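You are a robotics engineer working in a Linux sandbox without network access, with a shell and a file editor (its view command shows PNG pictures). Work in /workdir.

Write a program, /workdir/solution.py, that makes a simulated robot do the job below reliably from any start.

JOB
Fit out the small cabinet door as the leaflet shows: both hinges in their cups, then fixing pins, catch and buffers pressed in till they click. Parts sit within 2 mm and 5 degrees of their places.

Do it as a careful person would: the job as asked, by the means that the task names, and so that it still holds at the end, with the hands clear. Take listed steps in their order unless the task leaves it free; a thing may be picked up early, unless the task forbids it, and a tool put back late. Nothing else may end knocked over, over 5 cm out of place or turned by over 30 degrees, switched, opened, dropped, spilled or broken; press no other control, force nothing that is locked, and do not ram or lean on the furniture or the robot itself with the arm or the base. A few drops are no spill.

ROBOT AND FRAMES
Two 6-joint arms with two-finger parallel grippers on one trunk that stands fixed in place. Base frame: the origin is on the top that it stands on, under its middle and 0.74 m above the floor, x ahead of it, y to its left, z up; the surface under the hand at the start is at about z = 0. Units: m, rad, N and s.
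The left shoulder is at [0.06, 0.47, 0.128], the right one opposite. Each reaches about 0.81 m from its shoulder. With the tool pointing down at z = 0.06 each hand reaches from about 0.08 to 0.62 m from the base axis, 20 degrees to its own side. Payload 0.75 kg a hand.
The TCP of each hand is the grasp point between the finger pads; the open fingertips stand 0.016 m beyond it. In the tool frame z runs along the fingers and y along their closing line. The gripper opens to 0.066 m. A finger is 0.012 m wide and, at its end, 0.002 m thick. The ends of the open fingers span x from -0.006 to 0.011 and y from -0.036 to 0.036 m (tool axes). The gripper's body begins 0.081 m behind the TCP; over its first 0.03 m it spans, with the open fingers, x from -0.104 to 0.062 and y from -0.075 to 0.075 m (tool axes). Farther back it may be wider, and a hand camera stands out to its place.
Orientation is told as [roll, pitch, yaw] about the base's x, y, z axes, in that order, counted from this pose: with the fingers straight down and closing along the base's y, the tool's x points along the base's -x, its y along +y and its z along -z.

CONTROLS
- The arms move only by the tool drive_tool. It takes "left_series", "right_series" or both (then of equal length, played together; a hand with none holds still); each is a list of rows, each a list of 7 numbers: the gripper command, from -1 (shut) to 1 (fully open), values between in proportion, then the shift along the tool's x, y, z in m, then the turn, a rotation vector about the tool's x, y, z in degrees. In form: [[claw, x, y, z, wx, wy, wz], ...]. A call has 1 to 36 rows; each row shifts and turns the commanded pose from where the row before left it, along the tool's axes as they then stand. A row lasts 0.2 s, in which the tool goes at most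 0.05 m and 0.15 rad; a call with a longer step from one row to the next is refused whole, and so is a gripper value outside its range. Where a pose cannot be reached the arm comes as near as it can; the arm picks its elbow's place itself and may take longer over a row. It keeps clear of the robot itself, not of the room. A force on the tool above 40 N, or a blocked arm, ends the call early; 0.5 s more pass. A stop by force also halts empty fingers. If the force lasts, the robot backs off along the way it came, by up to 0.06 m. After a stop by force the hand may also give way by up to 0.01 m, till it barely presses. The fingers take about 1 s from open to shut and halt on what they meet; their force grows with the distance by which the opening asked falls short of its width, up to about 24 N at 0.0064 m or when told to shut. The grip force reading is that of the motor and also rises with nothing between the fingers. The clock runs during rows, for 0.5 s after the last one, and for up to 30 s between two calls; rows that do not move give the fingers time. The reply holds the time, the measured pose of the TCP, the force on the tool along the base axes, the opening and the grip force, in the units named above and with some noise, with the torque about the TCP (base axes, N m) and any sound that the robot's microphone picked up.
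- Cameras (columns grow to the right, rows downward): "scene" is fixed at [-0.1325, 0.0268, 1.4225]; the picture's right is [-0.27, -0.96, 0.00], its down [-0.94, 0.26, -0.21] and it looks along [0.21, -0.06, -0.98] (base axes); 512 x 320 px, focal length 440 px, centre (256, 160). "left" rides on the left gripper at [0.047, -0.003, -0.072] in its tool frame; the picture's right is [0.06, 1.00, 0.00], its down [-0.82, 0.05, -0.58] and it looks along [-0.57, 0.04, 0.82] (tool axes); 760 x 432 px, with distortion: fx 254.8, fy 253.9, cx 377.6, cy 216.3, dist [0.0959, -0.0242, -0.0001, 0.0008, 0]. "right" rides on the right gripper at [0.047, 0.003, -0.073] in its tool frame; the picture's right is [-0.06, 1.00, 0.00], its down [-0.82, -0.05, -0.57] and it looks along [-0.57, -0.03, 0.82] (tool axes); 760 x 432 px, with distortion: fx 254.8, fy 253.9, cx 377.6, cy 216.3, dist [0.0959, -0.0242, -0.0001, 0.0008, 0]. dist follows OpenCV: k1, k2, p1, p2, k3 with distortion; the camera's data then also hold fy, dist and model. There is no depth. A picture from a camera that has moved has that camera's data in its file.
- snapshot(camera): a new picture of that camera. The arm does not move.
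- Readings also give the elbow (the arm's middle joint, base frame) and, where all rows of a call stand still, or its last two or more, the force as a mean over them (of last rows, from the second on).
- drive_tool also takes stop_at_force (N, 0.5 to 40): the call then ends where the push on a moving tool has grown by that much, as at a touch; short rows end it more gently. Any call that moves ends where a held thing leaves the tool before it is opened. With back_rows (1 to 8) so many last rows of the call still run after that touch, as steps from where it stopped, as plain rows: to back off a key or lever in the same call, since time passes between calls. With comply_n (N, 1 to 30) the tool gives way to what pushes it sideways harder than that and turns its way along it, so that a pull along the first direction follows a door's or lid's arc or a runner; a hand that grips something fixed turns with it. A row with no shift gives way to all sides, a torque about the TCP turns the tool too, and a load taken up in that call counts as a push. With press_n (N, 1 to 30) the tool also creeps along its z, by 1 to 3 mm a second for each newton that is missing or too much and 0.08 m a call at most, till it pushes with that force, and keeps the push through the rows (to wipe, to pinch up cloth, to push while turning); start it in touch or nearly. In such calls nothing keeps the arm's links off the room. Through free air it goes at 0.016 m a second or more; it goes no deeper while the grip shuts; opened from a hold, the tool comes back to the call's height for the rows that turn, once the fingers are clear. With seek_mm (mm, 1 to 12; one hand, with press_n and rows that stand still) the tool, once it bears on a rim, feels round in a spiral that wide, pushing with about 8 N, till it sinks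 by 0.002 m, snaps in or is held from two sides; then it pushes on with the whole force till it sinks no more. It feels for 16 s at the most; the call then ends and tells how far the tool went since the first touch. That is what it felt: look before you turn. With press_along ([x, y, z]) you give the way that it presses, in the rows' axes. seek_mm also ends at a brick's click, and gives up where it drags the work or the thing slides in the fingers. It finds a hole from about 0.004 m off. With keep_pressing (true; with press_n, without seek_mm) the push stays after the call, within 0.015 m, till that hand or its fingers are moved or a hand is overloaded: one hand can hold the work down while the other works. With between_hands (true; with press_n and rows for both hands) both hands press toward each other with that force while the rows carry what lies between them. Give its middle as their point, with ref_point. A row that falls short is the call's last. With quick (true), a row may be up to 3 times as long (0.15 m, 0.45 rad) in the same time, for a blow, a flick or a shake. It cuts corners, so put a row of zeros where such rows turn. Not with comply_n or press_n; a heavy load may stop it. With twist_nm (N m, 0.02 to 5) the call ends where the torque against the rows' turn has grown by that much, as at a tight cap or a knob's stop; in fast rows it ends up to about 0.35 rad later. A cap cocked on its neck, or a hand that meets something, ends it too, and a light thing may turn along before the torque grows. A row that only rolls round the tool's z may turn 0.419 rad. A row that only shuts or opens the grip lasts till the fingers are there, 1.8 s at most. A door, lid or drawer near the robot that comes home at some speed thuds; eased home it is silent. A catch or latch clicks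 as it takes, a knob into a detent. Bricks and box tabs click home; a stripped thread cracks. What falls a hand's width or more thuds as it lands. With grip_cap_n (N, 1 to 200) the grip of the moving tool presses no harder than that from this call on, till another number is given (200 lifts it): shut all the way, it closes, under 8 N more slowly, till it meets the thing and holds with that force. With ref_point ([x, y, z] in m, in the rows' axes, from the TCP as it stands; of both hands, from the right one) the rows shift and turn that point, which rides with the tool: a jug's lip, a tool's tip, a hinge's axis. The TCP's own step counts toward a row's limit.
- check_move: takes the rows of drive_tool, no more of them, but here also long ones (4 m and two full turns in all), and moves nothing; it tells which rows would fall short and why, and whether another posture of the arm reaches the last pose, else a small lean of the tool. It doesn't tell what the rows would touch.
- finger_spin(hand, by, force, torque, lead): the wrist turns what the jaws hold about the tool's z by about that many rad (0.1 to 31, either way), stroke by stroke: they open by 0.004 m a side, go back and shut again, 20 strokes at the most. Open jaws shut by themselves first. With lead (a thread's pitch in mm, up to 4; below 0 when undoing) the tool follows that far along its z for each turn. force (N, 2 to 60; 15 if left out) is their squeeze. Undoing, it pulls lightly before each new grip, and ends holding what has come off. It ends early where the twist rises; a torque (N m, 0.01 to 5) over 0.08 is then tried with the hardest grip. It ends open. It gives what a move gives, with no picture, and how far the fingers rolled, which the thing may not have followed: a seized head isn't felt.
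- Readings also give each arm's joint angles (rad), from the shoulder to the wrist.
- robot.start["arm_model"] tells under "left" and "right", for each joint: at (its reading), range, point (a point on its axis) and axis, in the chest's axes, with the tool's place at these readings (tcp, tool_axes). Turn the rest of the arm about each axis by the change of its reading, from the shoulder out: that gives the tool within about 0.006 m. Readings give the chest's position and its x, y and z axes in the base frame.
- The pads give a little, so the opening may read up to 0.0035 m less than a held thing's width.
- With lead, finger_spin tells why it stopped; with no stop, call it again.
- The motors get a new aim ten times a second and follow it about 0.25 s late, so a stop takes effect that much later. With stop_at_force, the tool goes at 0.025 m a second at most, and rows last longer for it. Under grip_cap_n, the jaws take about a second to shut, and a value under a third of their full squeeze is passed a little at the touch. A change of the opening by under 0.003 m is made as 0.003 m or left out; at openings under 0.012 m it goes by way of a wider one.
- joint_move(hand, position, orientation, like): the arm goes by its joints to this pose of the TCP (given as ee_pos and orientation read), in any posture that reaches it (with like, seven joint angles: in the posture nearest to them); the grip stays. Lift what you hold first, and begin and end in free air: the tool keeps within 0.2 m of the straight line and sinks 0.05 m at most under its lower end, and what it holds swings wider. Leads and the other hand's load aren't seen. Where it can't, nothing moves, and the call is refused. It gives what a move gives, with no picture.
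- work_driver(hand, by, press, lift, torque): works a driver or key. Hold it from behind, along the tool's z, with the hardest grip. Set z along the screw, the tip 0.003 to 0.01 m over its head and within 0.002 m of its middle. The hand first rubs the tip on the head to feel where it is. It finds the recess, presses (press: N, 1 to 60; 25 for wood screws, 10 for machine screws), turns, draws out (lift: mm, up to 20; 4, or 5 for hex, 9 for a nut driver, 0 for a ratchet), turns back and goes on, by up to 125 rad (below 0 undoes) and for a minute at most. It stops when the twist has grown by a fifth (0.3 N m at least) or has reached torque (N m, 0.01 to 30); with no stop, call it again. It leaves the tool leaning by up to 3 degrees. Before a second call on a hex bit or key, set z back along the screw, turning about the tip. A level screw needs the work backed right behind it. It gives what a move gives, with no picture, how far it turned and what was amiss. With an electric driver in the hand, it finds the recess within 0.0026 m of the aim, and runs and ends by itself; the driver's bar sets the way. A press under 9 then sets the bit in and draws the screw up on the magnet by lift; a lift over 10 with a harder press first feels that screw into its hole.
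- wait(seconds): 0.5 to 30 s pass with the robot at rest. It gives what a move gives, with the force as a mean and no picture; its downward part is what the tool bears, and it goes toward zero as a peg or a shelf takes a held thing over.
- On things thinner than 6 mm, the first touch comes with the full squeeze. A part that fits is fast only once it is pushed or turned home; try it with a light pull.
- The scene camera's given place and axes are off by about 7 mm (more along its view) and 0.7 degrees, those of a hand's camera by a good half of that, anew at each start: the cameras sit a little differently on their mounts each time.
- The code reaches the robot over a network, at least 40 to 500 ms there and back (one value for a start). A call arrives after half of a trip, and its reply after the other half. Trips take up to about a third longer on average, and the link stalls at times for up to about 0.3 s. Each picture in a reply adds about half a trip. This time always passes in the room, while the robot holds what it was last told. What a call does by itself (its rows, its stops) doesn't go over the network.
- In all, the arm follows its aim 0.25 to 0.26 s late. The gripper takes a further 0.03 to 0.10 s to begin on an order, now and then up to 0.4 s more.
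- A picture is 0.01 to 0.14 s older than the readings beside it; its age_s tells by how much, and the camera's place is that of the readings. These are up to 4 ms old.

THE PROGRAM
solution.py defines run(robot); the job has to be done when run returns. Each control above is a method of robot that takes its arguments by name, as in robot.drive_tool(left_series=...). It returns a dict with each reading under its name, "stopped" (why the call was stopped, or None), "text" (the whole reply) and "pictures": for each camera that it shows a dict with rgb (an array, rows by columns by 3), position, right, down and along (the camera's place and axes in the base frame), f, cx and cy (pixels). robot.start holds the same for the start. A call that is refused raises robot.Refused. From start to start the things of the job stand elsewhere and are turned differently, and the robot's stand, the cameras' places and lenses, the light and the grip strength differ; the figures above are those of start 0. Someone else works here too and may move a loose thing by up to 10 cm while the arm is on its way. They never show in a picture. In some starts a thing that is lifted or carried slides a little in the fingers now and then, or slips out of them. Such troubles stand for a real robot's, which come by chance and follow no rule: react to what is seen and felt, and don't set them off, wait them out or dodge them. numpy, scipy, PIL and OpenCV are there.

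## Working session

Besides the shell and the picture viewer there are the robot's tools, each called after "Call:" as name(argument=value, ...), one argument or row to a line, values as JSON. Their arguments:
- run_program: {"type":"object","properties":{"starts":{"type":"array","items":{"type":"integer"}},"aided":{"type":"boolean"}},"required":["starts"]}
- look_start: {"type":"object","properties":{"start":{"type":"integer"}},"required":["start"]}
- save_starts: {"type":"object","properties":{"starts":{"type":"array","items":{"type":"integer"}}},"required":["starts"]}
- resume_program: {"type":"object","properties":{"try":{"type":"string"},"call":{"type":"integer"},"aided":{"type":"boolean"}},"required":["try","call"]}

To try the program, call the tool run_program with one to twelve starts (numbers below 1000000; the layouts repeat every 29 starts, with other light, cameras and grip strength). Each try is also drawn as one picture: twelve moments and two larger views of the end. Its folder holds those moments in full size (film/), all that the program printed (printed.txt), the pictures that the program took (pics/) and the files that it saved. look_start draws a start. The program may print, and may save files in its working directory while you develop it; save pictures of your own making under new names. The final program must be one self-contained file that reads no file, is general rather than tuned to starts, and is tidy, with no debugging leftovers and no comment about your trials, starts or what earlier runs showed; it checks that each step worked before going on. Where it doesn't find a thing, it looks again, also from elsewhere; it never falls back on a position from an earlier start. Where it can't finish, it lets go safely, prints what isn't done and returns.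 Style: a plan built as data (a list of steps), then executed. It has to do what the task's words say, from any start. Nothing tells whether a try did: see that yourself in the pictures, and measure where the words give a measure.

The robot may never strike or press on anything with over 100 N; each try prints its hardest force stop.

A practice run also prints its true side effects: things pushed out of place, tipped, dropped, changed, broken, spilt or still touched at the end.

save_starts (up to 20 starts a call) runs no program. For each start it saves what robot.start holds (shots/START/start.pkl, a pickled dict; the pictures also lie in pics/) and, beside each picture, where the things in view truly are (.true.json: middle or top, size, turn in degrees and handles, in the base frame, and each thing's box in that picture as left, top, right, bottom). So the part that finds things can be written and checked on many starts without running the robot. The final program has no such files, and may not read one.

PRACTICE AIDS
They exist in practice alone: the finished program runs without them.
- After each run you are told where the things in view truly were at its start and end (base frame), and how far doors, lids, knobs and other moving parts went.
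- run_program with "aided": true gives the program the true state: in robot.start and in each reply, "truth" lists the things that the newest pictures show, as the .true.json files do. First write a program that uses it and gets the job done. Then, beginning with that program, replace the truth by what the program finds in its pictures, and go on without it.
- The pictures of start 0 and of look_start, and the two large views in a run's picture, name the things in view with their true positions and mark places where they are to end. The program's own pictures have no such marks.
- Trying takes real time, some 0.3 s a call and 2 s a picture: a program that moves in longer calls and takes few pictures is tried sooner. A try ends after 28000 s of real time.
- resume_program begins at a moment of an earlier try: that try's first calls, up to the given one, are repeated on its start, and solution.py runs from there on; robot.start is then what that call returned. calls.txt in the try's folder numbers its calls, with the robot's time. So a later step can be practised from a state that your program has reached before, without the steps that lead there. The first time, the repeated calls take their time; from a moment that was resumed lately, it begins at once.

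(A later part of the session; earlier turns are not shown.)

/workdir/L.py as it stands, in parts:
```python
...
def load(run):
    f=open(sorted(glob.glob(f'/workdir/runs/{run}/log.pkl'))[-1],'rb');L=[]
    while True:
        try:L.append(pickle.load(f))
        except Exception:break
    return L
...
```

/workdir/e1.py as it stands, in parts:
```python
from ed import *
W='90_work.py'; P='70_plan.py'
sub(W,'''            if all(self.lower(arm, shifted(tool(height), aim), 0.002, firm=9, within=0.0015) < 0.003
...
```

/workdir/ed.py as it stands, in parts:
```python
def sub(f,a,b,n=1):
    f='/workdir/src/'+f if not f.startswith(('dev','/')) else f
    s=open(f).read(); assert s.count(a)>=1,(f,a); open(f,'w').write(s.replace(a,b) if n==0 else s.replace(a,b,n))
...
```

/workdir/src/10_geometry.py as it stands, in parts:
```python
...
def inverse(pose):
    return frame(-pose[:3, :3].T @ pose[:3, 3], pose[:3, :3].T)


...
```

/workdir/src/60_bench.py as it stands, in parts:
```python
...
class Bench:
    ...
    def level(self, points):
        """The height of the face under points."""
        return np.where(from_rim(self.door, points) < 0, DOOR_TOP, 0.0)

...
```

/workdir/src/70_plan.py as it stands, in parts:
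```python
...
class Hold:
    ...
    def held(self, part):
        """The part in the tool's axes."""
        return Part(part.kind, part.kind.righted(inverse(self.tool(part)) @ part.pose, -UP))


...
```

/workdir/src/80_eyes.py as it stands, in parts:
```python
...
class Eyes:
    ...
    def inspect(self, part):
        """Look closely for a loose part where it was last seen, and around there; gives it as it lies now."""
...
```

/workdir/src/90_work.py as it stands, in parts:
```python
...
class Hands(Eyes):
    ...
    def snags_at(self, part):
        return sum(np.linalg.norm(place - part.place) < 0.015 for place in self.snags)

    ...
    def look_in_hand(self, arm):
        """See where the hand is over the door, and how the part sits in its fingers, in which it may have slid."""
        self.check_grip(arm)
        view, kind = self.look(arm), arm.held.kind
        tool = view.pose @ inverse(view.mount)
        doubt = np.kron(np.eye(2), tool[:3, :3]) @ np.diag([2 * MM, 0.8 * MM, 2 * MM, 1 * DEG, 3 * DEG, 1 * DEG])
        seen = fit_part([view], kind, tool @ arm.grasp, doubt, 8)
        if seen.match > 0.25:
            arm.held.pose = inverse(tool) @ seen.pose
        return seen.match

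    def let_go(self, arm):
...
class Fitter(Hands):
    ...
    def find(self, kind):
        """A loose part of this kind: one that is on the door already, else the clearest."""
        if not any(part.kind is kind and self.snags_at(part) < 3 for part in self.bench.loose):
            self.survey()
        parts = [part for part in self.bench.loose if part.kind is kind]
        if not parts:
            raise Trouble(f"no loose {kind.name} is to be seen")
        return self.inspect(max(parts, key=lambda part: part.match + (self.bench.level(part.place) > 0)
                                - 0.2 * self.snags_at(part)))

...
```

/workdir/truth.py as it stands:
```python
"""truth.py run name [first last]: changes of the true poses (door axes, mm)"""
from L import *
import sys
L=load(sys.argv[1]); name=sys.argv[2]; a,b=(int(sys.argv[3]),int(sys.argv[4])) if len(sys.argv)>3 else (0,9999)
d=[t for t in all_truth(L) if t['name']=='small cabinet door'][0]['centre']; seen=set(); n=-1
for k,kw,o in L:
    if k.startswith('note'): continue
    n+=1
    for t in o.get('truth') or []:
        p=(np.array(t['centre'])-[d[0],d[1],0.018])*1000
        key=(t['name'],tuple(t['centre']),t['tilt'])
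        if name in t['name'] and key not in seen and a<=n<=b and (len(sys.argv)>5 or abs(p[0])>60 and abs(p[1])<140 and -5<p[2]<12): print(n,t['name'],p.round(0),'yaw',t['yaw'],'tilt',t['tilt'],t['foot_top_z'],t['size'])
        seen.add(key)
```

```bash
cd /workdir && for r in 023_start61 023_start65 020_start32; do echo == $r; grep -B9 "!! inspect" runs/$r/trace.txt | grep "inspect\|found" | cut -c1-200; done; grep "loose" runs/023_start61/trace.txt | cut -c1-100
```

```text
== 023_start61
 728    997   inspect(buffer@[324.8 -15.7 25.4] m0.42 yaw-167 zx[1.0, 0.0, 0.0])
 735   1004   !! inspect the buffer is not where it was seen
== 023_start65
 224    399   inspect(hinge@[142.1 344.0 15.1] m0.46 yaw19 zx[-0.01, 0.0, 1.0])
 230    407   !! inspect the hinge is not where it was seen
 806   1346   inspect(buffer@[306.5 -16.2 25.4] m0.40 yaw16 zx[1.0, -0.0, 0.03])
 813   1353   !! inspect the buffer is not where it was seen
== 020_start32
 682   1088   inspect(buffer@[322.7 -17.0 25.5] m0.41 yaw-167 zx[1.0, 0.0, 0.03])
 689   1095   !! inspect the buffer is not where it was seen
 109    145    loose hinge@[288.1 400.9 16.4] m0.92 yaw-87 zx[-0.01, 0.01, 1.0]
 109    145    loose hinge@[67.6 144.1 15.7] m0.91 yaw-231 zx[-0.02, -0.02, 1.0]
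 109    145    loose pin@[86.6 -24.0 6.0] m1.00 yaw13 zx[1.0, -0.0, -0.01]
 109    145    loose pin@[94.2 -134.2 6.0] m1.00 yaw-115 zx[1.0, 0.0, 0.02]
 109    145    loose pin@[159.1 -185.2 6.1] m1.00 yaw29 zx[1.0, 0.01, 0.01]
 109    145    loose buffer@[416.8 -245.3 7.5] m1.00 yaw-9 zx[1.0, -0.0, 0.0]
 109    145    loose buffer@[405.9 -295.2 7.5] m1.00 yaw70 zx[1.0, 0.01, 0.01]
 109    145    loose catch@[161.6 -318.4 7.5] m0.98 yaw48 zx[1.0, -0.03, -0.08]
 109    145    loose pin@[295.0 -277.4 6.1] m0.81 yaw-42 zx[1.0, 0.0, 0.01]
 109    145    loose pin@[163.7 434.4 6.0] m0.47 yaw71 zx[1.0, 0.0, -0.01]
```

```bash
cd /workdir && python3 - <<'E'
from ed import *
sub('90_work.py','''        return self.inspect(max(parts, key=lambda part: part.match + (self.bench.level(part.place) > 0)
                                - 0.2 * self.snags_at(part)))''','''        return self.inspect(max(parts, key=lambda part: part.match * (1.6 if self.bench.level(part.place) else 1)
                                - 0.2 * self.snags_at(part)))''')
sub('90_work.py','''"""A loose part of this kind: one that is on the door already, else the clearest."""''','''"""The clearest loose part of this kind; one that is on the door already counts for more."""''')
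sub('90_work.py','''            arm.held.pose = inverse(tool) @ seen.pose
        return seen.match
''','''            arm.held.pose = inverse(tool) @ seen.pose
''')
E
cat > verify.py <<'E'
"""verify.py '023_*': last true pose seen of what stands at each seat (aided runs)"""
from L import *
import sys
seats=[('pin-on hinge',101.5,90),('pin-on hinge',101.5,-90)]+[('fixing pin',71.6,y) for y in(116,64,-64,-116)]+[('press-in catch',-81.6,0),('door buffer',-87.6,130),('door buffer',-87.6,-130)]
for r in sorted(glob.glob('runs/'+sys.argv[1])):
    L=load(r[5:]); last={}; d=None
    for n,kw,o in L:
        for t in o.get('truth') or []:
            if t['name']=='small cabinet door': d=t['centre']
        for t in o.get('truth') or []:
            for i,(k,x,y) in enumerate(seats):
                if d and t['name']==k and np.hypot(t['centre'][0]-d[0]-x/1000,t['centre'][1]-d[1]-y/1000)<0.004: last[i]=t
    print(r[5:],' '.join('%d/%d'%(round(last[i]['centre'][2]*1000),last[i]['tilt']) if i in last else '-' for i in range(9)))
E
python3 verify.py '023_*'; ./mk.sh
```

```text
023_start47 22/1 22/0 19/0 19/0 19/0 19/0 21/0 19/0 19/0
023_start58 21/1 22/1 19/0 19/1 19/1 20/1 21/0 19/0 19/0
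023_start60 21/1 22/0 19/0 19/0 19/1 19/0 21/0 19/0 19/0
023_start61 22/0 22/0 19/0 19/0 19/0 19/0 21/0 19/0 19/0
023_start63 22/0 22/0 19/0 19/0 19/0 19/1 21/0 19/0 19/0
023_start64 22/0 22/0 19/0 19/1 19/0 19/0 21/0 19/0 19/0
023_start65 21/1 22/0 20/0 19/0 19/0 19/1 21/0 19/0 19/0
023_start67 21/2 22/0 20/0 19/0 19/1 19/0 21/0 19/0 19/0
023_start68 21/1 22/1 19/1 20/1 19/0 20/0 21/0 19/0 19/0
023_start73 21/1 22/0 19/0 19/0 19/0 20/1 21/0 19/0 19/0
023_start76 21/1 22/0 19/0 19/1 19/1 19/1 21/0 19/0 19/0
023_start77 22/0 21/1 19/0 19/0 19/1 19/0 21/0 19/0 19/0
2108 solution.py
```

Call:
run_program(
  starts=[1015,1016,1019,1023,1026,1027,1028,1029,1031,1032,1033,1034],
  aided=true,
)

```text
start 1015: the program ran to its end; ended at 1314 s after 830 calls; force stops 0; side effects: none; picture: runs/024_start1015/film.png
truly, at the start (base frame, m): pin-on hinge middle [0.099, 0.229, 0.015], turned 80.0 degrees; pin-on hinge middle [0.344, 0.371, 0.015], turned -127.0 degrees; fixing pin middle [0.369, -0.393, 0.006], turned -56.0 degrees; fixing pin middle [0.282, -0.409, 0.006], turned -5.0 degrees; door buffer middle [0.374, -0.156, 0.008], turned 129.0 degrees; press-in catch middle [0.139, -0.1, 0.014], turned -159.0 degrees; small cabinet door middle [0.28, 0.025, 0.009], turned -90.0 degrees; cabinet door leaflet middle [0.563, 0.046, 0.133], turned -87.0 degrees
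truly, at the end (base frame, m): pin-on hinge middle [0.381, 0.115, 0.022], turned -90.0 degrees; pin-on hinge middle [0.381, -0.065, 0.022], turned -90.0 degrees; fixing pin middle [0.352, -0.039, 0.019], turned 60.0 degrees; fixing pin middle [0.352, -0.091, 0.019], turned -5.0 degrees; door buffer middle [0.192, -0.105, 0.019], turned -45.0 degrees; door buffer middle [0.192, 0.155, 0.019], turned 56.0 degrees; press-in catch middle [0.198, 0.025, 0.021], turned -90.0 degrees; small cabinet door middle [0.28, 0.025, 0.009], turned -90.0 degrees
The door is fitted out.

start 1016: the program ran to its end; ended at 1358 s after 913 calls; force stops 0; side effects: none; picture: runs/024_start1016/film.png
truly, at the start (base frame, m): pin-on hinge middle [0.181, 0.23, 0.015], turned 0.0 degrees; pin-on hinge middle [0.305, 0.244, 0.015], turned -118.0 degrees; fixing pin middle [0.043, -0.238, 0.006], turned 64.0 degrees; fixing pin middle [0.354, -0.337, 0.006], turned 114.0 degrees; fixing pin middle [0.129, -0.085, 0.006], turned 89.0 degrees; press-in catch middle [0.107, -0.164, 0.008], turned -69.0 degrees; small cabinet door middle [0.28, 0.025, 0.009], turned -90.0 degrees; cabinet door leaflet middle [0.544, 0.131, 0.133], turned -82.0 degrees
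truly, at the end (base frame, m): pin-on hinge middle [0.381, 0.115, 0.022], turned -90.0 degrees; pin-on hinge middle [0.382, -0.064, 0.021], turned -89.0 degrees; fixing pin middle [0.351, 0.089, 0.019], turned -149.0 degrees; fixing pin middle [0.352, -0.091, 0.02], turned -26.0 degrees; fixing pin middle [0.352, -0.039, 0.019], turned -135.0 degrees; door buffer middle [0.192, 0.155, 0.019], turned 31.0 degrees; door buffer middle [0.193, -0.105, 0.019], turned -12.0 degrees; press-in catch middle [0.198, 0.025, 0.021], turned -90.0 degrees; cabinet door leaflet middle [0.544, 0.131, 0.133], turned -82.0 degrees; small cabinet door middle [0.28, 0.025, 0.009], turned -90.0 degrees
The door is fitted out.

start 1019: the program ran to its end; ended at 1567 s after 879 calls; force stops 0; side effects: none; picture: runs/024_start1019/film.png
truly, at the start (base frame, m): pin-on hinge middle [0.381, 0.212, 0.015], turned 50.0 degrees; pin-on hinge middle [0.093, 0.226, 0.015], turned -35.0 degrees; fixing pin middle [0.202, -0.25, 0.006], turned 101.0 degrees; fixing pin middle [0.288, -0.376, 0.006], turned 93.0 degrees; fixing pin middle [0.072, -0.11, 0.006], turned -122.0 degrees; fixing pin middle [0.07, -0.227, 0.006], turned -64.0 degrees; door buffer middle [0.423, -0.337, 0.008], turned -16.0 degrees; door buffer middle [0.391, -0.436, 0.008], turned -87.0 degrees; press-in catch middle [0.38, -0.267, 0.008], turned 85.0 degrees; fittings box leaflet middle [0.558, 0.82, 0.133], turned -90.0 degrees; cabinet door leaflet middle [0.587, -0.093, 0.133], turned -84.0 degrees
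truly, at the end (base frame, m): pin-on hinge middle [0.431, 0.065, 0.022], turned -90.0 degrees; pin-on hinge middle [0.431, -0.115, 0.021], turned -90.0 degrees; fixing pin middle [0.401, -0.089, 0.019], turned 153.0 degrees; fixing pin middle [0.402, 0.091, 0.019], turned 177.0 degrees; fixing pin middle [0.402, 0.039, 0.019], turned 162.0 degrees; fixing pin middle [0.401, -0.141, 0.019], turned -94.0 degrees; door buffer middle [0.242, 0.105, 0.019], turned 35.0 degrees; door buffer middle [0.242, -0.155, 0.019], turned -18.0 degrees; press-in catch middle [0.248, -0.025, 0.021], turned -90.0 degrees; small cabinet door middle [0.33, -0.025, 0.009], turned -90.0 degrees; cabinet door leaflet middle [0.587, -0.093, 0.133], turned -84.0 degrees
The door is fitted out.

start 1023: the program ran to its end; ended at 1737 s after 971 calls; force stops 0; side effects: none; picture: runs/024_start1023/film.png
truly, at the start (base frame, m): pin-on hinge middle [0.169, 0.342, 0.016], turned -151.0 degrees; pin-on hinge middle [0.344, 0.202, 0.015], turned 13.0 degrees; fixing pin middle [0.431, -0.286, 0.006], turned 104.0 degrees; fixing pin middle [0.397, -0.271, 0.006], turned -100.0 degrees; door buffer middle [0.275, -0.477, 0.008], turned 149.0 degrees; press-in catch middle [0.158, -0.244, 0.008], turned -96.0 degrees; small cabinet door middle [0.28, -0.025, 0.009], turned -90.0 degrees; cabinet door leaflet middle [0.55, 0.097, 0.133], turned -84.0 degrees
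truly, at the end (base frame, m): pin-on hinge middle [0.381, -0.115, 0.022], turned -90.0 degrees; pin-on hinge middle [0.381, 0.065, 0.021], turned -89.0 degrees; fixing pin middle [0.352, -0.089, 0.019], turned 31.0 degrees; fixing pin middle [0.351, 0.091, 0.019], turned -102.0 degrees; fixing pin middle [0.352, -0.141, 0.02], turned -142.0 degrees; fixing pin middle [0.351, 0.039, 0.019], turned -161.0 degrees; door buffer middle [0.191, 0.104, 0.019], turned 59.0 degrees; press-in catch middle [0.198, -0.026, 0.021], turned -90.0 degrees; cabinet door leaflet middle [0.55, 0.097, 0.133], turned -84.0 degrees; small cabinet door middle [0.28, -0.025, 0.009], turned -90.0 degrees
fixing pin 4: the pin has moved
fixing pin 4: the pin is not where it was seen
The door is fitted out.

start 1026: the program ran to its end; ended at 1352 s after 966 calls; force stops 0; side effects: none; picture: runs/024_start1026/film.png
truly, at the start (base frame, m): pin-on hinge middle [0.233, 0.358, 0.015], turned -57.0 degrees; pin-on hinge middle [0.109, 0.13, 0.015], turned 172.0 degrees; fixing pin middle [0.38, -0.204, 0.006], turned 35.0 degrees; fixing pin middle [0.429, -0.294, 0.006], turned -70.0 degrees; fixing pin middle [0.376, -0.347, 0.006], turned 175.0 degrees; fixing pin middle [0.378, -0.312, 0.006], turned -162.0 degrees; door buffer middle [0.276, -0.453, 0.007], turned 0.0 degrees; door buffer middle [0.208, -0.479, 0.008], turned -90.0 degrees; press-in catch middle [0.204, -0.421, 0.008], turned 88.0 degrees; small cabinet door middle [0.33, -0.025, 0.009], turned -90.0 degrees; cabinet door leaflet middle [0.584, -0.088, 0.133], turned -82.0 degrees
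truly, at the end (base frame, m): pin-on hinge middle [0.432, 0.066, 0.022], turned -90.0 degrees; pin-on hinge middle [0.432, -0.114, 0.021], turned -90.0 degrees; fixing pin middle [0.402, 0.039, 0.019], turned -119.0 degrees; fixing pin middle [0.402, -0.089, 0.019], turned -178.0 degrees; fixing pin middle [0.402, 0.091, 0.019], turned -178.0 degrees; fixing pin middle [0.402, -0.141, 0.019], turned -76.0 degrees; door buffer middle [0.243, 0.105, 0.019], turned 150.0 degrees; door buffer middle [0.243, -0.155, 0.019], turned -30.0 degrees; press-in catch middle [0.249, -0.025, 0.021], turned -90.0 degrees; small cabinet door middle [0.331, -0.025, 0.009], turned -90.0 degrees; cabinet door leaflet middle [0.584, -0.088, 0.133], turned -82.0 degrees
hinge 2: the left arm was stopped on its way
the hinge slipped out of the fingers
hinge 2: the hinge is not where it was seen
buffer 1: something keeps the fingers from the buffer
The door is fitted out.

start 1027: the program ran to its end; ended at 1467 s after 1006 calls; force stops 0; side effects: none; picture: runs/024_start1027/film.png
truly, at the start (base frame, m): pin-on hinge middle [0.076, 0.234, 0.015], turned -130.0 degrees; pin-on hinge middle [0.276, 0.278, 0.013], turned -56.0 degrees; fixing pin middle [0.353, -0.306, 0.006], turned -154.0 degrees; door buffer middle [0.248, -0.403, 0.008], turned 37.0 degrees; press-in catch middle [0.137, -0.216, 0.008], turned 27.0 degrees; fittings box leaflet middle [0.508, 0.87, 0.133], turned -90.0 degrees
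truly, at the end (base frame, m): pin-on hinge middle [0.382, 0.116, 0.021], turned -90.0 degrees; pin-on hinge middle [0.382, -0.064, 0.022], turned -90.0 degrees; fixing pin middle [0.352, -0.09, 0.019], turned -45.0 degrees; door buffer middle [0.248, -0.403, 0.008], turned 37.0 degrees; press-in catch middle [0.137, -0.216, 0.008], turned 27.0 degrees; small cabinet door middle [0.281, 0.026, 0.009], turned -90.0 degrees
fixing pin 4: the pin has moved
fixing pin 4: no hand gets at the pin
fixing pin 4: no hand gets at the pin
fixing pin 4: no hand gets at the pin
fixing pin 4: no hand gets at the pin
fixing pin 4: no hand gets at the pin
fixing pin 4: the pin is not where it was seen
fixing pin 4: no hand gets at the pin
fixing pin 4: no hand gets at the pin
Not done: fixing pin 4, catch, buffer 1, buffer 2

start 1028: the program ran to its end; ended at 1319 s after 907 calls; force stops 0; side effects: none; picture: runs/024_start1028/film.png
truly, at the start (base frame, m): pin-on hinge middle [0.328, 0.251, 0.015], turned 95.0 degrees; pin-on hinge middle [0.435, 0.37, 0.015], turned -135.0 degrees; fixing pin middle [0.379, -0.32, 0.006], turned -134.0 degrees; fixing pin middle [0.116, -0.139, 0.006], turned 112.0 degrees; fixing pin middle [0.159, -0.217, 0.006], turned 150.0 degrees; door buffer middle [0.153, -0.023, 0.008], turned 70.0 degrees; press-in catch middle [0.236, -0.28, 0.008], turned 48.0 degrees; small cabinet door middle [0.28, 0.025, 0.009], turned -90.0 degrees; cabinet door leaflet middle [0.532, -0.024, 0.133], turned -95.0 degrees
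truly, at the end (base frame, m): pin-on hinge middle [0.382, 0.115, 0.021], turned -89.0 degrees; pin-on hinge middle [0.382, -0.065, 0.022], turned -90.0 degrees; fixing pin middle [0.352, -0.091, 0.019], turned 161.0 degrees; fixing pin middle [0.352, -0.039, 0.019], turned -180.0 degrees; fixing pin middle [0.352, 0.141, 0.019], turned 132.0 degrees; door buffer middle [0.193, -0.106, 0.019], turned -28.0 degrees; door buffer middle [0.193, 0.154, 0.019], turned 4.0 degrees; press-in catch middle [0.199, 0.024, 0.021], turned -90.0 degrees; small cabinet door middle [0.281, 0.025, 0.009], turned -90.0 degrees
fixing pin 2: no hand gets at the pin
The door is fitted out.

start 1029: the program ran to its end; ended at 1399 s after 1003 calls; force stops 0; side effects: none; picture: runs/024_start1029/film.png
truly, at the start (base frame, m): pin-on hinge middle [0.335, 0.208, 0.013], turned -117.0 degrees; pin-on hinge middle [0.183, 0.372, 0.015], turned 125.0 degrees; fixing pin middle [0.38, -0.216, 0.006], turned -175.0 degrees; fixing pin middle [0.344, -0.468, 0.006], turned 74.0 degrees; fixing pin middle [0.394, -0.294, 0.006], turned 126.0 degrees; fixing pin middle [0.423, -0.239, 0.006], turned -177.0 degrees; door buffer middle [0.194, -0.358, 0.008], turned 146.0 degrees; door buffer middle [0.274, -0.247, 0.008], turned -107.0 degrees; press-in catch middle [0.301, -0.429, 0.008], turned 95.0 degrees; small cabinet door middle [0.33, -0.025, 0.009], turned -90.0 degrees; cabinet door leaflet middle [0.558, 0.008, 0.133], turned -87.0 degrees
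truly, at the end (base frame, m): pin-on hinge middle [0.431, 0.066, 0.022], turned -90.0 degrees; pin-on hinge middle [0.432, -0.114, 0.021], turned -90.0 degrees; fixing pin middle [0.448, 0.073, 0.006], turned -66.0 degrees; fixing pin middle [0.402, 0.04, 0.019], turned -154.0 degrees; fixing pin middle [0.402, 0.092, 0.019], turned -165.0 degrees; door buffer middle [0.194, -0.358, 0.008], turned 146.0 degrees; door buffer middle [0.274, -0.247, 0.008], turned -107.0 degrees; press-in catch middle [0.301, -0.429, 0.008], turned 95.0 degrees; small cabinet door middle [0.33, -0.024, 0.009], turned -90.0 degrees
fixing pin 1: the pin slipped out of the fingers
fixing pin 1: the fingers did not close on the pin as they should
fixing pin 4: what looked like a pin is none
fixing pin 4: the pin is not where it was seen
fixing pin 4: the pin is not where it was seen
fixing pin 4: the pin is not where it was seen
fixing pin 4: the pin is not where it was seen
fixing pin 4: the pin is not where it was seen
fixing pin 4: the pin is not where it was seen
fixing pin 4: the pin is not where it was seen
fixing pin 4: the pin is not where it was seen
Not done: fixing pin 4, catch, buffer 1, buffer 2

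start 1031: the program ran to its end; ended at 1527 s after 910 calls; force stops 0; side effects: none; picture: runs/024_start1031/film.png
truly, at the start (base frame, m): pin-on hinge middle [0.297, 0.299, 0.015], turned 42.0 degrees; pin-on hinge middle [0.23, 0.474, 0.015], turned 71.0 degrees; fixing pin middle [0.144, -0.011, 0.006], turned -165.0 degrees; fixing pin middle [0.339, -0.199, 0.006], turned 105.0 degrees; fixing pin middle [0.234, -0.181, 0.006], turned 106.0 degrees; door buffer middle [0.293, -0.154, 0.008], turned 82.0 degrees; press-in catch middle [0.332, -0.39, 0.008], turned 157.0 degrees; small cabinet door middle [0.28, 0.025, 0.009], turned -90.0 degrees; cabinet door leaflet middle [0.508, 0.038, 0.133], turned -87.0 degrees
truly, at the end (base frame, m): pin-on hinge middle [0.382, 0.116, 0.021], turned -90.0 degrees; pin-on hinge middle [0.382, -0.064, 0.022], turned -90.0 degrees; fixing pin middle [0.352, -0.091, 0.019], turned 150.0 degrees; fixing pin middle [0.352, 0.09, 0.019], turned -94.0 degrees; fixing pin middle [0.352, -0.039, 0.019], turned 146.0 degrees; door buffer middle [0.192, 0.155, 0.019], turned 0.0 degrees; press-in catch middle [0.198, 0.025, 0.021], turned -90.0 degrees; small cabinet door middle [0.28, 0.025, 0.009], turned -90.0 degrees; cabinet door leaflet middle [0.509, 0.038, 0.133], turned -87.0 degrees
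hinge 1: the hinge has moved
hinge 1: the left arm was stopped on its way
the hinge slipped out of the fingers
The door is fitted out.

start 1032: the program ran to its end; ended at 1318 s after 850 calls; force stops 0; side effects: none; picture: runs/024_start1032/film.png
truly, at the start (base frame, m): pin-on hinge middle [0.384, 0.223, 0.015], turned -118.0 degrees; pin-on hinge middle [0.219, 0.43, 0.015], turned -48.0 degrees; fixing pin middle [0.383, -0.211, 0.006], turned -30.0 degrees; fixing pin middle [0.186, -0.287, 0.006], turned 76.0 degrees; fixing pin middle [0.38, -0.34, 0.006], turned -165.0 degrees; fixing pin middle [0.102, -0.121, 0.006], turned 60.0 degrees; door buffer middle [0.389, -0.43, 0.008], turned 105.0 degrees; door buffer middle [0.178, -0.129, 0.008], turned -164.0 degrees; press-in catch middle [0.296, -0.483, 0.008], turned -17.0 degrees; fittings box leaflet middle [0.559, 0.82, 0.133], turned -90.0 degrees
truly, at the end (base frame, m): pin-on hinge middle [0.431, 0.065, 0.022], turned -90.0 degrees; pin-on hinge middle [0.432, -0.115, 0.022], turned -90.0 degrees; fixing pin middle [0.402, -0.14, 0.019], turned -153.0 degrees; fixing pin middle [0.402, -0.088, 0.019], turned 153.0 degrees; fixing pin middle [0.402, 0.04, 0.019], turned 179.0 degrees; fixing pin middle [0.402, 0.092, 0.019], turned -151.0 degrees; door buffer middle [0.243, -0.155, 0.019], turned -1.0 degrees; door buffer middle [0.242, 0.105, 0.019], turned 59.0 degrees; press-in catch middle [0.248, -0.025, 0.021], turned -91.0 degrees; small cabinet door middle [0.33, -0.025, 0.009], turned -90.0 degrees
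The door is fitted out.

start 1033: the program ran to its end; ended at 1570 s after 915 calls; force stops 0; side effects: none; picture: runs/024_start1033/film.png
truly, at the start (base frame, m): pin-on hinge middle [0.145, 0.232, 0.015], turned -88.0 degrees; pin-on hinge middle [0.364, 0.278, 0.015], turned 18.0 degrees; fixing pin middle [0.156, 0.012, 0.006], turned 50.0 degrees; fixing pin middle [0.376, -0.178, 0.006], turned -96.0 degrees; fixing pin middle [0.411, -0.19, 0.006], turned 109.0 degrees; fixing pin middle [0.133, -0.328, 0.006], turned 23.0 degrees; door buffer middle [0.302, -0.386, 0.008], turned -142.0 degrees; door buffer middle [0.361, -0.325, 0.008], turned 66.0 degrees; press-in catch middle [0.267, -0.17, 0.008], turned -34.0 degrees; small cabinet door middle [0.33, 0.025, 0.009], turned -90.0 degrees; cabinet door leaflet middle [0.555, 0.111, 0.133], turned -90.0 degrees
truly, at the end (base frame, m): pin-on hinge middle [0.432, -0.065, 0.022], turned -90.0 degrees; pin-on hinge middle [0.432, 0.115, 0.022], turned -90.0 degrees; fixing pin middle [0.402, 0.141, 0.019], turned -148.0 degrees; fixing pin middle [0.402, -0.039, 0.019], turned -180.0 degrees; fixing pin middle [0.402, -0.091, 0.019], turned 150.0 degrees; fixing pin middle [0.402, 0.089, 0.019], turned -90.0 degrees; door buffer middle [0.242, 0.155, 0.019], turned -13.0 degrees; door buffer middle [0.243, -0.105, 0.019], turned -61.0 degrees; press-in catch middle [0.248, 0.025, 0.021], turned -90.0 degrees; cabinet door leaflet middle [0.556, 0.112, 0.133], turned -90.0 degrees; small cabinet door middle [0.33, 0.025, 0.009], turned -90.0 degrees
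The door is fitted out.

start 1034: the program ran to its end; ended at 1310 s after 905 calls; force stops 0; side effects: none; picture: runs/024_start1034/film.png
truly, at the start (base frame, m): pin-on hinge middle [0.281, 0.274, 0.013], turned -42.0 degrees; pin-on hinge middle [0.104, 0.246, 0.015], turned 51.0 degrees; fixing pin middle [0.217, -0.427, 0.006], turned -138.0 degrees; fixing pin middle [0.386, -0.175, 0.006], turned 18.0 degrees; fixing pin middle [0.336, -0.214, 0.006], turned -59.0 degrees; fixing pin middle [0.244, -0.201, 0.006], turned 89.0 degrees; door buffer middle [0.261, -0.16, 0.008], turned -36.0 degrees; press-in catch middle [0.128, -0.248, 0.008], turned -99.0 degrees
truly, at the end (base frame, m): pin-on hinge middle [0.382, -0.064, 0.022], turned -90.0 degrees; pin-on hinge middle [0.381, 0.115, 0.022], turned -90.0 degrees; fixing pin middle [0.352, -0.09, 0.019], turned -46.0 degrees; fixing pin middle [0.352, 0.09, 0.019], turned -121.0 degrees; fixing pin middle [0.352, -0.038, 0.019], turned 89.0 degrees; door buffer middle [0.192, -0.104, 0.019], turned 15.0 degrees; door buffer middle [0.192, 0.156, 0.019], turned -43.0 degrees; press-in catch middle [0.198, 0.026, 0.021], turned -90.0 degrees; small cabinet door middle [0.28, 0.026, 0.009], turned -90.0 degrees
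The door is fitted out.
```

```bash
cd /workdir && awk '/fit\(fixing pin 4/{c++} c==2' runs/024_start1027/trace.txt | grep -v " fit pin\|look " | cut -c1-190 | head -40; echo; grep -A8 "pick(pin" runs/024_start1028/trace.txt | grep -B3 -A3 "no way" | cut -c1-170 | head -20
```

```text
 550    892  fit(fixing pin 4, <9:hinge 1>)
 550    892   inspect(pin@[221.8 -453.3 6.1] m0.87 yaw-46 zx[1.0, 0.0, -0.0])
 553    896    moved right [253.2 -450.5 63.7] az6 t12
 554    896    found buffer@[243.5 -403.1 7.4] m0.79 yaw35 zx[0.99, 0.01, -0.1]
 556    899    moved right [253.2 -450.5 158.7] az6 t12
 557    899    found buffer@[242.5 -403.3 7.4] m0.93 yaw35 zx[1.0, 0.01, -0.04]; pin@[170.5 -509.5 6.0] m0.82 yaw-74 zx[1.0, 0.0, 0.05]
 559    902    moved right [219.6 -491.7 45.7] az20 t36
 560    902    found pin@[171.3 -509.7 6.0] m0.71 yaw-69 zx[1.0, -0.01, -0.05]
 560    902    measure(pin@[171.3 -509.7 6.0] m0.71 yaw-69 zx[1.0, -0.01, -0.05], )
 562    906     moved right [201.0 -499.1 63.6] az20 t12
 563    906    measure -> pin@[171.2 -509.8 6.0] m0.77 yaw-72 zx[1.0, 0.0, -0.0] 
 563    906   inspect -> pin@[171.2 -509.8 6.0] m0.77 yaw-72 zx[1.0, 0.0, -0.0] 
 563    906   fitting_holds(pin@[171.2 -509.8 6.0] m0.77 yaw-72 zx[1.0, 0.0, -0.0], [350.2 -42.9 20.5] az179 t0) -> <4:<2:0.9534 hold(left (0, 0, 5.5) w12 f1 l52 g6.5)>> 0.2s
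 563    906   direct_holds(pin@[171.2 -509.8 6.0] m0.77 yaw-72 zx[1.0, 0.0, -0.0], <4:<2:0.9534 hold(left (0, 0, 5.5) w12 f1 l52 g6.5)>>) -> <0:> 0.0s
 563    906   stage(pin@[171.2 -509.8 6.0] m0.77 yaw-72 zx[1.0, 0.0, -0.0], <4:<2:0.9534 hold(left (0, 0, 5.5) w12 f1 l52 g6.5)>>)
 563    906    fetchings(pin@[171.2 -509.8 6.0] m0.77 yaw-72 zx[1.0, 0.0, -0.0]) -> <1:<2:0.0075 hold(right (0, 0, -9.5) w6 f-1 l0 g4.0)>> 4.9s
 563    906    spots(pin@[171.2 -509.8 6.0] m0.77 yaw-72 zx[1.0, 0.0, -0.0], <4:<2:0.9534 hold(left (0, 0, 5.5) w12 f1 l52 g6.5)>>) -> <216:<2:1.0683 [270.2 23.8 24.0] az74 t90>> 1.1s
 563    906    pick(pin@[171.2 -509.8 6.0] m0.77 yaw-72 zx[1.0, 0.0, -0.0], <1:hold(right (0, 0, -9.5) w6 f-1 l0 g4.0)>)
 563    906     no way right [176.7 -513.5 41.2] az108 t24 route 0.6s
 563    906    !! pick no hand gets at the pin
 563    906   !! stage no hand gets at the pin
 563    906  !! fit no hand gets at the pin
 563    906  recover()
 566    915   moved right [300.0 -400.0 230.0] az10 t0

 335    516    lower(left[274.2 -22.0 39.5] w25.5 F[0.7, 0.1, -0.7], [274.1 -21.9 36.0] az-105 t52) -> 0.0010 left[273.6 -22.6 37.1] w25.5 F[0.0, 0.1, 1.9]
--
 381    578    pick(pin@[115.2 -361.0 6.0] m0.91 yaw-219 zx[1.0, -0.0, 0.0], <7:hold(right (0, -2.5, -1.3) w22.6 f-1 l-24 g2.5)>)
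 383    582     no way right [120.1 -354.9 38.8] az51 t24 refused 1.5s
 384    582     no way right [120.6 -354.3 37.8] az51 t34 refused 0.2s
 386    584     no way right [113.7 -354.6 41.2] az-39 t24 refused 0.7s
 387    584     no way right [109.0 -350.8 41.2] az141 t24 refused 0.3s
 388    584     no way right [114.5 -355.5 41.4] az-44 t27 refused 0.3s
 389    584     no way right [110.2 -351.5 42.5] az136 t27 refused 0.5s
 390    584     no way right [111.5 -352.2 43.1] az131 t33 refused 0.5s
 390    584    !! pick no hand gets at the pin
--
 400    600    pick(pin@[162.3 -218.1 6.1] m0.78 yaw-210 zx[1.0, 0.0, -0.0], <49:hold(right (0, 0, -9.5) w6 f1 l12 g6.5)>)
--
 527    790   pick -> right[278.5 13.4 65.0] w10.8 F[-0.6, -0.8, -2.3] 
--
 572    849    pick(pin@[116.1 -360.9 6.0] m0.81 yaw-218 zx[1.0, 0.0, 0.0], <10:hold(right (0, -2.5, -1.3) w22.6 f-1 l-24 g4.0)>)
 574    854     no way right [109.7 -350.8 41.3] az142 t24 refused 2.4s
 575    854     no way right [115.2 -355.4 41.5] az-43 t27 refused 0.3s
 576    854     no way right [110.9 -351.4 42.6] az137 t27 refused 0.4s
```

```bash
cd /workdir && awk '/fit\(fixing pin 1/{c++} c>=1 && c<=2' runs/024_start1029/trace.txt | grep -v " look \|settle" | cut -c1-190 | tail -n +24 | head -64
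```

```text
 304    462   direct_holds(pin@[377.6 -212.2 6.1] m0.88 yaw-174 zx[1.0, -0.0, 0.0], <4:<2:0.9455 hold(left (0, 0, 5.5) w12 f1 l52 g6.5)>>) -> <0:> 0.0s
 304    462   stage(pin@[377.6 -212.2 6.1] m0.88 yaw-174 zx[1.0, -0.0, 0.0], <4:<2:0.9455 hold(left (0, 0, 5.5) w12 f1 l52 g6.5)>>)
 304    462    fetchings(pin@[377.6 -212.2 6.1] m0.88 yaw-174 zx[1.0, -0.0, 0.0]) -> <43:<2:0.8682 hold(right (0, 0, 5.5) w12 f1 l0 g6.5)>> 1.3s
 304    462    spots(pin@[377.6 -212.2 6.1] m0.88 yaw-174 zx[1.0, -0.0, 0.0], <4:<2:0.9455 hold(left (0, 0, 5.5) w12 f1 l52 g6.5)>>) -> <216:<2:1.0596 [316.0 -20.8 24.0] az76 t90>> 0.8s
 304    462    pick(pin@[377.6 -212.2 6.1] m0.88 yaw-174 zx[1.0, -0.0, 0.0], <43:hold(right (0, 0, 5.5) w12 f1 l0 g6.5)>)
 307    471     moved right [381.4 -211.8 39.3] az-174 t0
 308    471     fit pin@[377.7 -212.7 6.5] m1.00 yaw-174 zx[1.0, -0.0, 0.01] moved [0.1 -0.5 0.4] [0.1, -0.6, 0.4]
 311    475     lower(right[382.1 -211.9 34.2] w24.8 F[-0.5, -0.5, 0.4], [381.4 -212.3 21.7] az-174 t0) -> -0.0001 right[380.4 -213.5 21.7] w24.8 F[0.5, -0.3, 2.3]
 314    478     lower(right[381.6 -212.8 21.4] w24.8 F[1.6, 0.9, -1.5], [381.4 -212.3 17.7] az-174 t0) -> 0.0012 right[381.8 -211.2 19.0] w24.8 F[-0.4, -0.5, 1.5]
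 316    481    pick -> right[381.2 -212.1 48.9] w10.9 F[0.2, -1.0, -2.1] 
 316    481    lay_down(right[381.2 -212.1 48.9] w10.9 F[0.2, -1.0, -2.1], <216:<2:1.0596 [316.0 -20.8 24.0] az76 t90>>)
 319    493     moved right [316.6 -18.6 57.4] az-104 t1
 320    493      fit pin@[317.4 -22.0 45.4] m0.44 yaw-105 zx[1.0, -0.0, 0.0] moved [-0.5 -0.3 0.9] [-0.2, 0.0, -0.5]
 320    493     look_in_hand(right[317.1 -18.3 56.5] w10.9 F[-2.1, -3.7, -0.5]) ->  right[318.0 -18.7 56.3] w10.9 F[-2.1, -3.7, -0.5]
 321    496      lower(right[318.0 -18.7 56.3] w10.9 F[-2.1, -3.7, -0.5], [316.6 -18.6 34.5] az-104 t1) -> 0.0014 right[316.7 -18.1 35.9] w10.9 F[0.0, 0.7, 5.7]
 321    496     touch_down(right[318.0 -18.7 56.3] w10.9 F[-2.1, -3.7, -0.5], [316.6 -18.6 35.4] az-104 t1) -> 0.0014 right[316.7 -18.1 35.9] w10.9 F[0.0, 0.7, 5.7]
 323    498     let_go(right[316.7 -18.1 35.9] w10.9 F[0.0, 0.7, 5.7]) -> pin@[315.3 -21.8 25.4] m1.00 yaw-105 zx[1.0, -0.0, -0.0] right[316.7 -18.0 35.9] w19.9 F[-1.4, -1.5, -1.5]
 324    499    lay_down -> pin@[315.3 -21.8 25.4] m1.00 yaw-105 zx[1.0, -0.0, -0.0] right[317.4 -17.3 69.8] w19.9 F[-0.5, 0.5, -1.0]
 324    499   stage -> pin@[315.3 -21.8 25.4] m1.00 yaw-105 zx[1.0, -0.0, -0.0] 
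 324    499   inspect(pin@[315.3 -21.8 25.4] m1.00 yaw-105 zx[1.0, -0.0, -0.0])
 327    502    moved right [308.5 -54.5 80.7] az-100 t12
 328    502    found buffer@[316.6 -20.4 25.5] m0.62 yaw-107 zx[1.0, 0.01, 0.0]; pin@[314.9 -21.7 24.2] m0.95 yaw-105 zx[1.0, -0.01, -0.04]
 328    502    fit pin@[314.9 -21.8 25.3] m0.98 yaw-105 zx[1.0, -0.01, -0.03] moved [-0.4 -0.0 -0.1] [-1.5, 0.6, 0.1]
 328    502    measure(pin@[314.9 -21.7 24.2] m0.95 yaw-105 zx[1.0, -0.01, -0.04], )
 328    502     fit pin@[314.9 -21.7 24.0] m1.00 yaw-105 zx[1.0, -0.0, -0.0] moved [-0.0 0.0 0.0] [-0.1, 0.0, -0.0]
 328    502    measure -> pin@[314.9 -21.7 24.0] m1.00 yaw-105 zx[1.0, -0.0, -0.0] 
 328    502   inspect -> pin@[314.9 -21.7 24.0] m1.00 yaw-105 zx[1.0, -0.0, -0.0] 
 328    502   direct_holds(pin@[314.9 -21.7 24.0] m1.00 yaw-105 zx[1.0, -0.0, -0.0], <4:<2:0.9455 hold(left (0, 0, 5.5) w12 f1 l52 g6.5)>>) -> <2:<2:0.8065 hold(left (0, 0, 5.5) w12 f1 l52 g
 328    502   pick(pin@[314.9 -21.7 24.0] m1.00 yaw-105 zx[1.0, -0.0, -0.0], <2:hold(left (0, 0, 5.5) w12 f1 l52 g6.5)>)
 330    508    moved right [300.0 -400.0 230.0] az10 t0
 333    514    moved left [317.7 -11.5 57.7] az-105 t52
 334    514    fit pin@[314.3 -22.1 24.1] m1.00 yaw-106 zx[1.0, 0.0, 0.01] moved [-0.6 -0.4 0.1] [0.7, -0.2, -0.3]
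 339    522    lower(left[318.4 -12.8 54.0] w25.4 F[-2.2, 0.9, -1.4], [317.2 -11.9 39.9] az-106 t52) -> 0.0014 left[317.7 -12.8 41.3] w25.4 F[4.1, -3.5, -1.2]
 342    525    lower(left[317.5 -11.6 38.4] w25.4 F[0.6, -0.6, 0.6], [317.2 -11.9 35.9] az-106 t52) -> 0.0000 left[316.7 -12.2 35.9] w25.4 F[-0.3, -0.8, 2.1]
 344    528   pick -> left[316.8 -10.7 64.3] w10.8 F[-1.0, 0.4, -1.9] 
 344    528   insert(left[316.8 -10.7 64.3] w10.8 F[-1.0, 0.4, -1.9], [395.8 95.0 20.5] az-179 t0)
 346    533    moved left [385.6 94.9 54.3] az-179 t37
 347    533     fit pin@[395.9 94.0 44.8] m0.27 yaw-179 zx[-0.0, -0.01, 1.0] moved [0.0 0.0 -0.1] [0.4, -0.6, -0.0]
 347    533    look_in_hand(left[384.8 93.4 55.0] w10.8 F[0.8, 0.0, 1.3]) ->  left[385.1 93.5 55.2] w10.8 F[0.8, 0.0, 1.3]
 348    534     drive 4 False left[386.4 93.7 47.0] w0.0 F[0.7, -1.2, 1.6] ['stopped in row 3 (left hand): the held thing left the tool; the commanded pose is now the measured one']
 349    535    !! look_in_hand(left[386.0 94.6 46.7] w0.0 F[1.9, -1.7, -1.0]) the pin slipped out of the fingers
 349    535   !! insert the pin slipped out of the fingers
 349    535  !! fit the pin slipped out of the fingers
 349    535  recover()
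 352    544   moved left [300.0 400.0 230.0] az-10 t0
 352    544  fit(fixing pin 1, <9:hinge 1>)
 352    544   check(hinge 1)
 352    544    seen_in_hole(hinge@[424.8 69.4 21.6] m0.00 yaw1 zx[0.0, 0.0, 1.0])
 355    552     moved left [409.7 96.3 126.4] az112 t12
 356    552     fit hinge@[425.6 69.2 22.4] m0.64 yaw1 zx[0.04, -0.01, 1.0] moved [0.8 -0.2 0.8] [-0.8, -2.4, -0.2]
 358    555     moved left [388.6 147.9 88.4] az112 t48
 359    555     fit hinge@[425.1 69.4 20.4] m0.80 yaw1 zx[-0.04, 0.0, 1.0] moved [0.3 0.0 -1.2] [0.1, 2.2, -0.1]
 359    555    seen_in_hole -> <2:True hinge@[425.1 69.4 20.4] m0.80 yaw1 zx[-0.04, 0.0, 1.0]> 
 359    555   seen_in_hole(pin@[395.8 95.0 19.2] m0.00 yaw1 zx[0.0, 0.0, 1.0])
 361    558    moved left [381.0 122.1 79.6] az112 t12
 362    558    fit pin@[393.8 94.8 17.7] m0.31 yaw1 zx[0.01, 0.0, 1.0] moved [-2.0 -0.2 -4.8] [0.1, -0.6, 0.1]
 364    561    moved left [369.9 149.6 50.0] az112 t48
 365    561    fit pin@[398.2 93.4 22.5] m0.21 yaw1 zx[-0.0, -0.0, 1.0] moved [2.3 -1.6 0.1] [-0.2, 0.1, 0.2]
 365    561   seen_in_hole -> <2:False pin@[398.2 93.4 22.5] m0.21 yaw1 zx[-0.0, -0.0, 1.0]> 
 365    561   inspect(pin@[386.0 94.6 24.0] m1.00 yaw0 zx[1.0, 0.0, 0.0])
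 367    564    moved left [371.6 121.9 84.4] az111 t12
 368    564    found pin@[445.8 98.1 6.3] m0.60 yaw2 zx[1.0, -0.0, 0.02]
 368    564    fit pin@[388.0 94.7 24.2] m0.26 yaw0 zx[1.0, 0.0, -0.02] moved [1.9 0.2 0.2] [0.0, -1.0, 0.2]
 371    579    moved left [416.3 107.1 161.7] az156 t12
```

```bash
cd /workdir && awk '$1>=371 && $1<=400' runs/024_start1029/trace.txt | grep -v " look \|settle" | cut -c1-190 | head -34;  python3 truth.py 024_start1029 fixing 346 420 all | cut -c1-100 | head -24; grep -n "found\|inspect(" runs/024_start1029/trace.txt | awk '$2>620' | cut -c1-150 | head -24
```

```text
 371    579    moved left [416.3 107.1 161.7] az156 t12
 372    579    found pin@[440.5 97.7 6.2] m0.63 yaw8 zx[1.0, -0.0, -0.03]
 372    579    fit pin@[442.0 98.0 6.5] m0.64 yaw2 zx[1.0, -0.0, 0.01] moved [-3.8 -0.1 0.2] [0.0, -0.4, 0.4]
 374    582    moved left [411.1 107.0 66.5] az156 t12
 375    582    found pin@[440.9 98.2 6.4] m0.65 yaw-0 zx[0.99, 0.0, -0.1]
 375    582    fit pin@[439.9 98.3 6.4] m0.64 yaw1 zx[1.0, -0.0, -0.03] moved [-0.6 0.5 0.2] [0.1, -0.0, -6.4]
 375    582    measure(pin@[440.9 98.2 6.4] m0.65 yaw-0 zx[0.99, 0.0, -0.1], )
 377    584     moved left [391.4 116.4 49.1] az156 t36
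 378    584     fit pin@[441.4 98.0 18.1] m0.73 yaw1 zx[0.98, -0.04, -0.19] moved [0.5 -0.1 11.7] [-2.2, -5.3, 1.8]
 378    584     fit pin@[441.4 98.0 18.2] m0.71 yaw1 zx[0.98, -0.03, -0.17] moved [0.6 -0.1 12.2] [-1.6, -10.0, 1.9]
 378    584     fit pin@[440.9 97.8 10.8] m0.27 yaw-190 zx[0.84, 0.4, -0.36] moved [0.0 -0.3 4.8] [-21.0, 24.9, -14.3]
 378    584     fit pin@[438.2 98.5 22.4] m0.52 yaw6 zx[0.28, -0.14, -0.95] moved [-2.7 0.3 11.1] [-8.7, 16.2, 5.5]
 378    584     fit pin@[438.1 98.5 22.2] m0.50 yaw-174 zx[-0.27, 0.15, -0.95] moved [-2.8 0.4 10.9] [-9.5, 15.2, 4.8]
 378    584    measure -> pin@[441.4 98.0 18.1] m0.73 yaw2 zx[0.98, -0.0, -0.19] 
 378    584   inspect -> pin@[441.4 98.0 18.1] m0.73 yaw2 zx[0.98, -0.0, -0.19] 
 378    584   fitting_holds(pin@[441.4 98.0 18.1] m0.73 yaw2 zx[0.98, -0.0, -0.19], [395.8 95.0 20.5] az-179 t0) -> <4:<2:0.9455 hold(left (0, 0, 5.5) w12 f1 l52 g6.5)>> 0.2s
 378    584   direct_holds(pin@[441.4 98.0 18.1] m0.73 yaw2 zx[0.98, -0.0, -0.19], <4:<2:0.9455 hold(left (0, 0, 5.5) w12 f1 l52 g6.5)>>) -> <0:> 0.0s
 378    584   stage(pin@[441.4 98.0 18.1] m0.73 yaw2 zx[0.98, -0.0, -0.19], <4:<2:0.9455 hold(left (0, 0, 5.5) w12 f1 l52 g6.5)>>)
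 378    584    fetchings(pin@[441.4 98.0 18.1] m0.73 yaw2 zx[0.98, -0.0, -0.19]) -> <13:<2:0.1033 hold(left (0, 0, 5.5) w12 f-1 l-24 g4.0)>> 5.4s
 378    584    spots(pin@[441.4 98.0 18.1] m0.73 yaw2 zx[0.98, -0.0, -0.19], <4:<2:0.9455 hold(left (0, 0, 5.5) w12 f1 l52 g6.5)>>) -> <216:<2:1.0596 [316.0 -20.8 24.0] az76 t90>> 1.2s
 378    584    pick(pin@[441.4 98.0 18.1] m0.73 yaw2 zx[0.98, -0.0, -0.19], <13:hold(left (0, 0, 5.5) w12 f-1 l-24 g4.0)>)
 381    593     moved left [429.5 99.8 51.2] az-175 t27
 382    593     fit pin@[441.1 98.6 18.2] m0.66 yaw2 zx[0.99, -0.0, -0.17] moved [-0.3 0.6 0.2] [-0.0, 1.4, -0.2]
 385    597     lower(left[429.1 99.9 45.7] w20.3 F[-2.9, 2.9, 1.0], [429.2 100.4 33.6] az-175 t27) -> 0.0006 left[430.0 99.7 34.2] w20.3 F[4.0, -3.2, -1.0]
 387    600     lower(left[429.4 100.3 32.8] w20.3 F[0.3, -0.5, 3.0], [429.2 100.4 29.6] az-175 t27) -> -0.0005 left[429.0 101.0 29.1] w20.3 F[0.4, -0.3, 4.7]
 388    600    !! pick the fingers did not close on the pin as they should
 388    600   !! stage the fingers did not close on the pin as they should
 388    600  !! fit the fingers did not close on the pin as they should
 388    600  recover()
 391    609   moved left [300.0 400.0 230.0] az-10 t0
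 391    609  fit(fixing pin 1, <9:hinge 1>)
 391    609   check(hinge 1)
 391    609    seen_in_hole(hinge@[424.8 69.4 21.6] m0.00 yaw1 zx[0.0, 0.0, 1.0])
 394    617     moved left [409.7 96.3 126.4] az112 t12
346 fixing pin [ 71. 115.  27.] yaw 162.0 tilt 1 [0.034, 0.057] [0.012, 0.012, 0.023]
347 fixing pin [ 72. 115.  27.] yaw 162.0 tilt 1 [0.034, 0.057] [0.012, 0.012, 0.023]
348 fixing pin [117. 119.  -1.] yaw 90.0 tilt 90 [0.009, 0.026] [0.012, 0.012, 0.023]
384 fixing pin [117. 115.  -1.] yaw 90.0 tilt 90 [0.009, 0.025] [0.012, 0.012, 0.023]
385 fixing pin [117.  97. -12.] yaw -67.0 tilt 90 [-0.003, 0.015] [0.012, 0.012, 0.023]
417 fixing pin [  93. -215.  -12.] yaw -87.0 tilt 90 [-0.001, 0.013] [0.012, 0.012, 0.023]
418 fixing pin [  93. -215.   17.] yaw -87.0 tilt 90 [0.028, 0.043] [0.012, 0.012, 0.023]
419 fixing pin [  93. -215.   18.] yaw -87.0 tilt 90 [0.028, 0.043] [0.012, 0.012, 0.023]
420 fixing pin [ 51. -64.  58.] yaw 99.0 tilt 93 [0.069, 0.084] [0.012, 0.012, 0.023]
628: 652    991   inspect(pin@[441.1 98.6 18.2] m0.73 yaw2 zx[0.99, -0.0, -0.17])
632: 659   1003    found pin@[441.1 77.1 6.2] m0.49 yaw20 zx[1.0, 0.0, 0.02]
656: 728   1078   inspect(pin@[442.8 78.7 6.1] m0.77 yaw22 zx[1.0, 0.0, -0.02])
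669: 738   1105   inspect(pin@[301.6 -173.7 6.0] m0.47 yaw11 zx[1.0, -0.0, -0.01])
672: 741   1108    found buffer@[272.8 -244.8 7.5] m0.76 yaw-103 zx[1.0, -0.01, 0.08]
676: 744   1110    found buffer@[272.7 -244.7 7.5] m1.00 yaw-106 zx[1.0, -0.0, -0.0]
683: 746   1114   inspect(pin@[159.4 -433.7 6.1] m0.46 yaw-70 zx[1.0, -0.0, -0.01])
686: 749   1116    found catch@[302.4 -425.9 7.9] m0.96 yaw-173 zx[1.0, -0.02, -0.1]
690: 752   1120    found catch@[302.2 -425.7 8.0] m0.96 yaw-175 zx[1.0, -0.0, -0.06]; buffer@[194.4 -354.7 7.5] m1.00 yaw-213 zx[1.0, 0.01, 0.04]
702: 823   1175   inspect(pin@[443.5 79.1 6.0] m0.66 yaw14 zx[1.0, 0.01, 0.03])
720: 901   1258   inspect(pin@[440.2 76.2 5.8] m0.48 yaw-105 zx[1.0, 0.0, 0.03])
740: 973   1348   inspect(pin@[437.8 74.4 6.1] m0.64 yaw-103 zx[1.0, 0.0, 0.01])
753: 983   1376   inspect(pin@[159.4 -434.5 6.1] m0.48 yaw-69 zx[1.0, 0.0, -0.02])
756: 986   1379    found catch@[302.4 -425.8 7.8] m0.92 yaw-174 zx[1.0, -0.0, -0.09]
760: 989   1382    found catch@[302.2 -425.8 7.8] m1.00 yaw-176 zx[1.0, 0.01, -0.08]; buffer@[194.7 -355.1 7.4] m1.00 yaw-212 zx[1.0, 0.01, 0.04]; pin
770: 995   1390   inspect(pin@[293.6 -173.9 6.0] m0.44 yaw-189 zx[1.0, 0.0, 0.02])
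773: 998   1393    found buffer@[272.7 -244.6 7.5] m0.97 yaw-105 zx[1.0, -0.01, 0.02]
777:1001   1396    found buffer@[272.4 -245.3 7.5] m1.00 yaw-105 zx[1.0, -0.0, 0.01]
```

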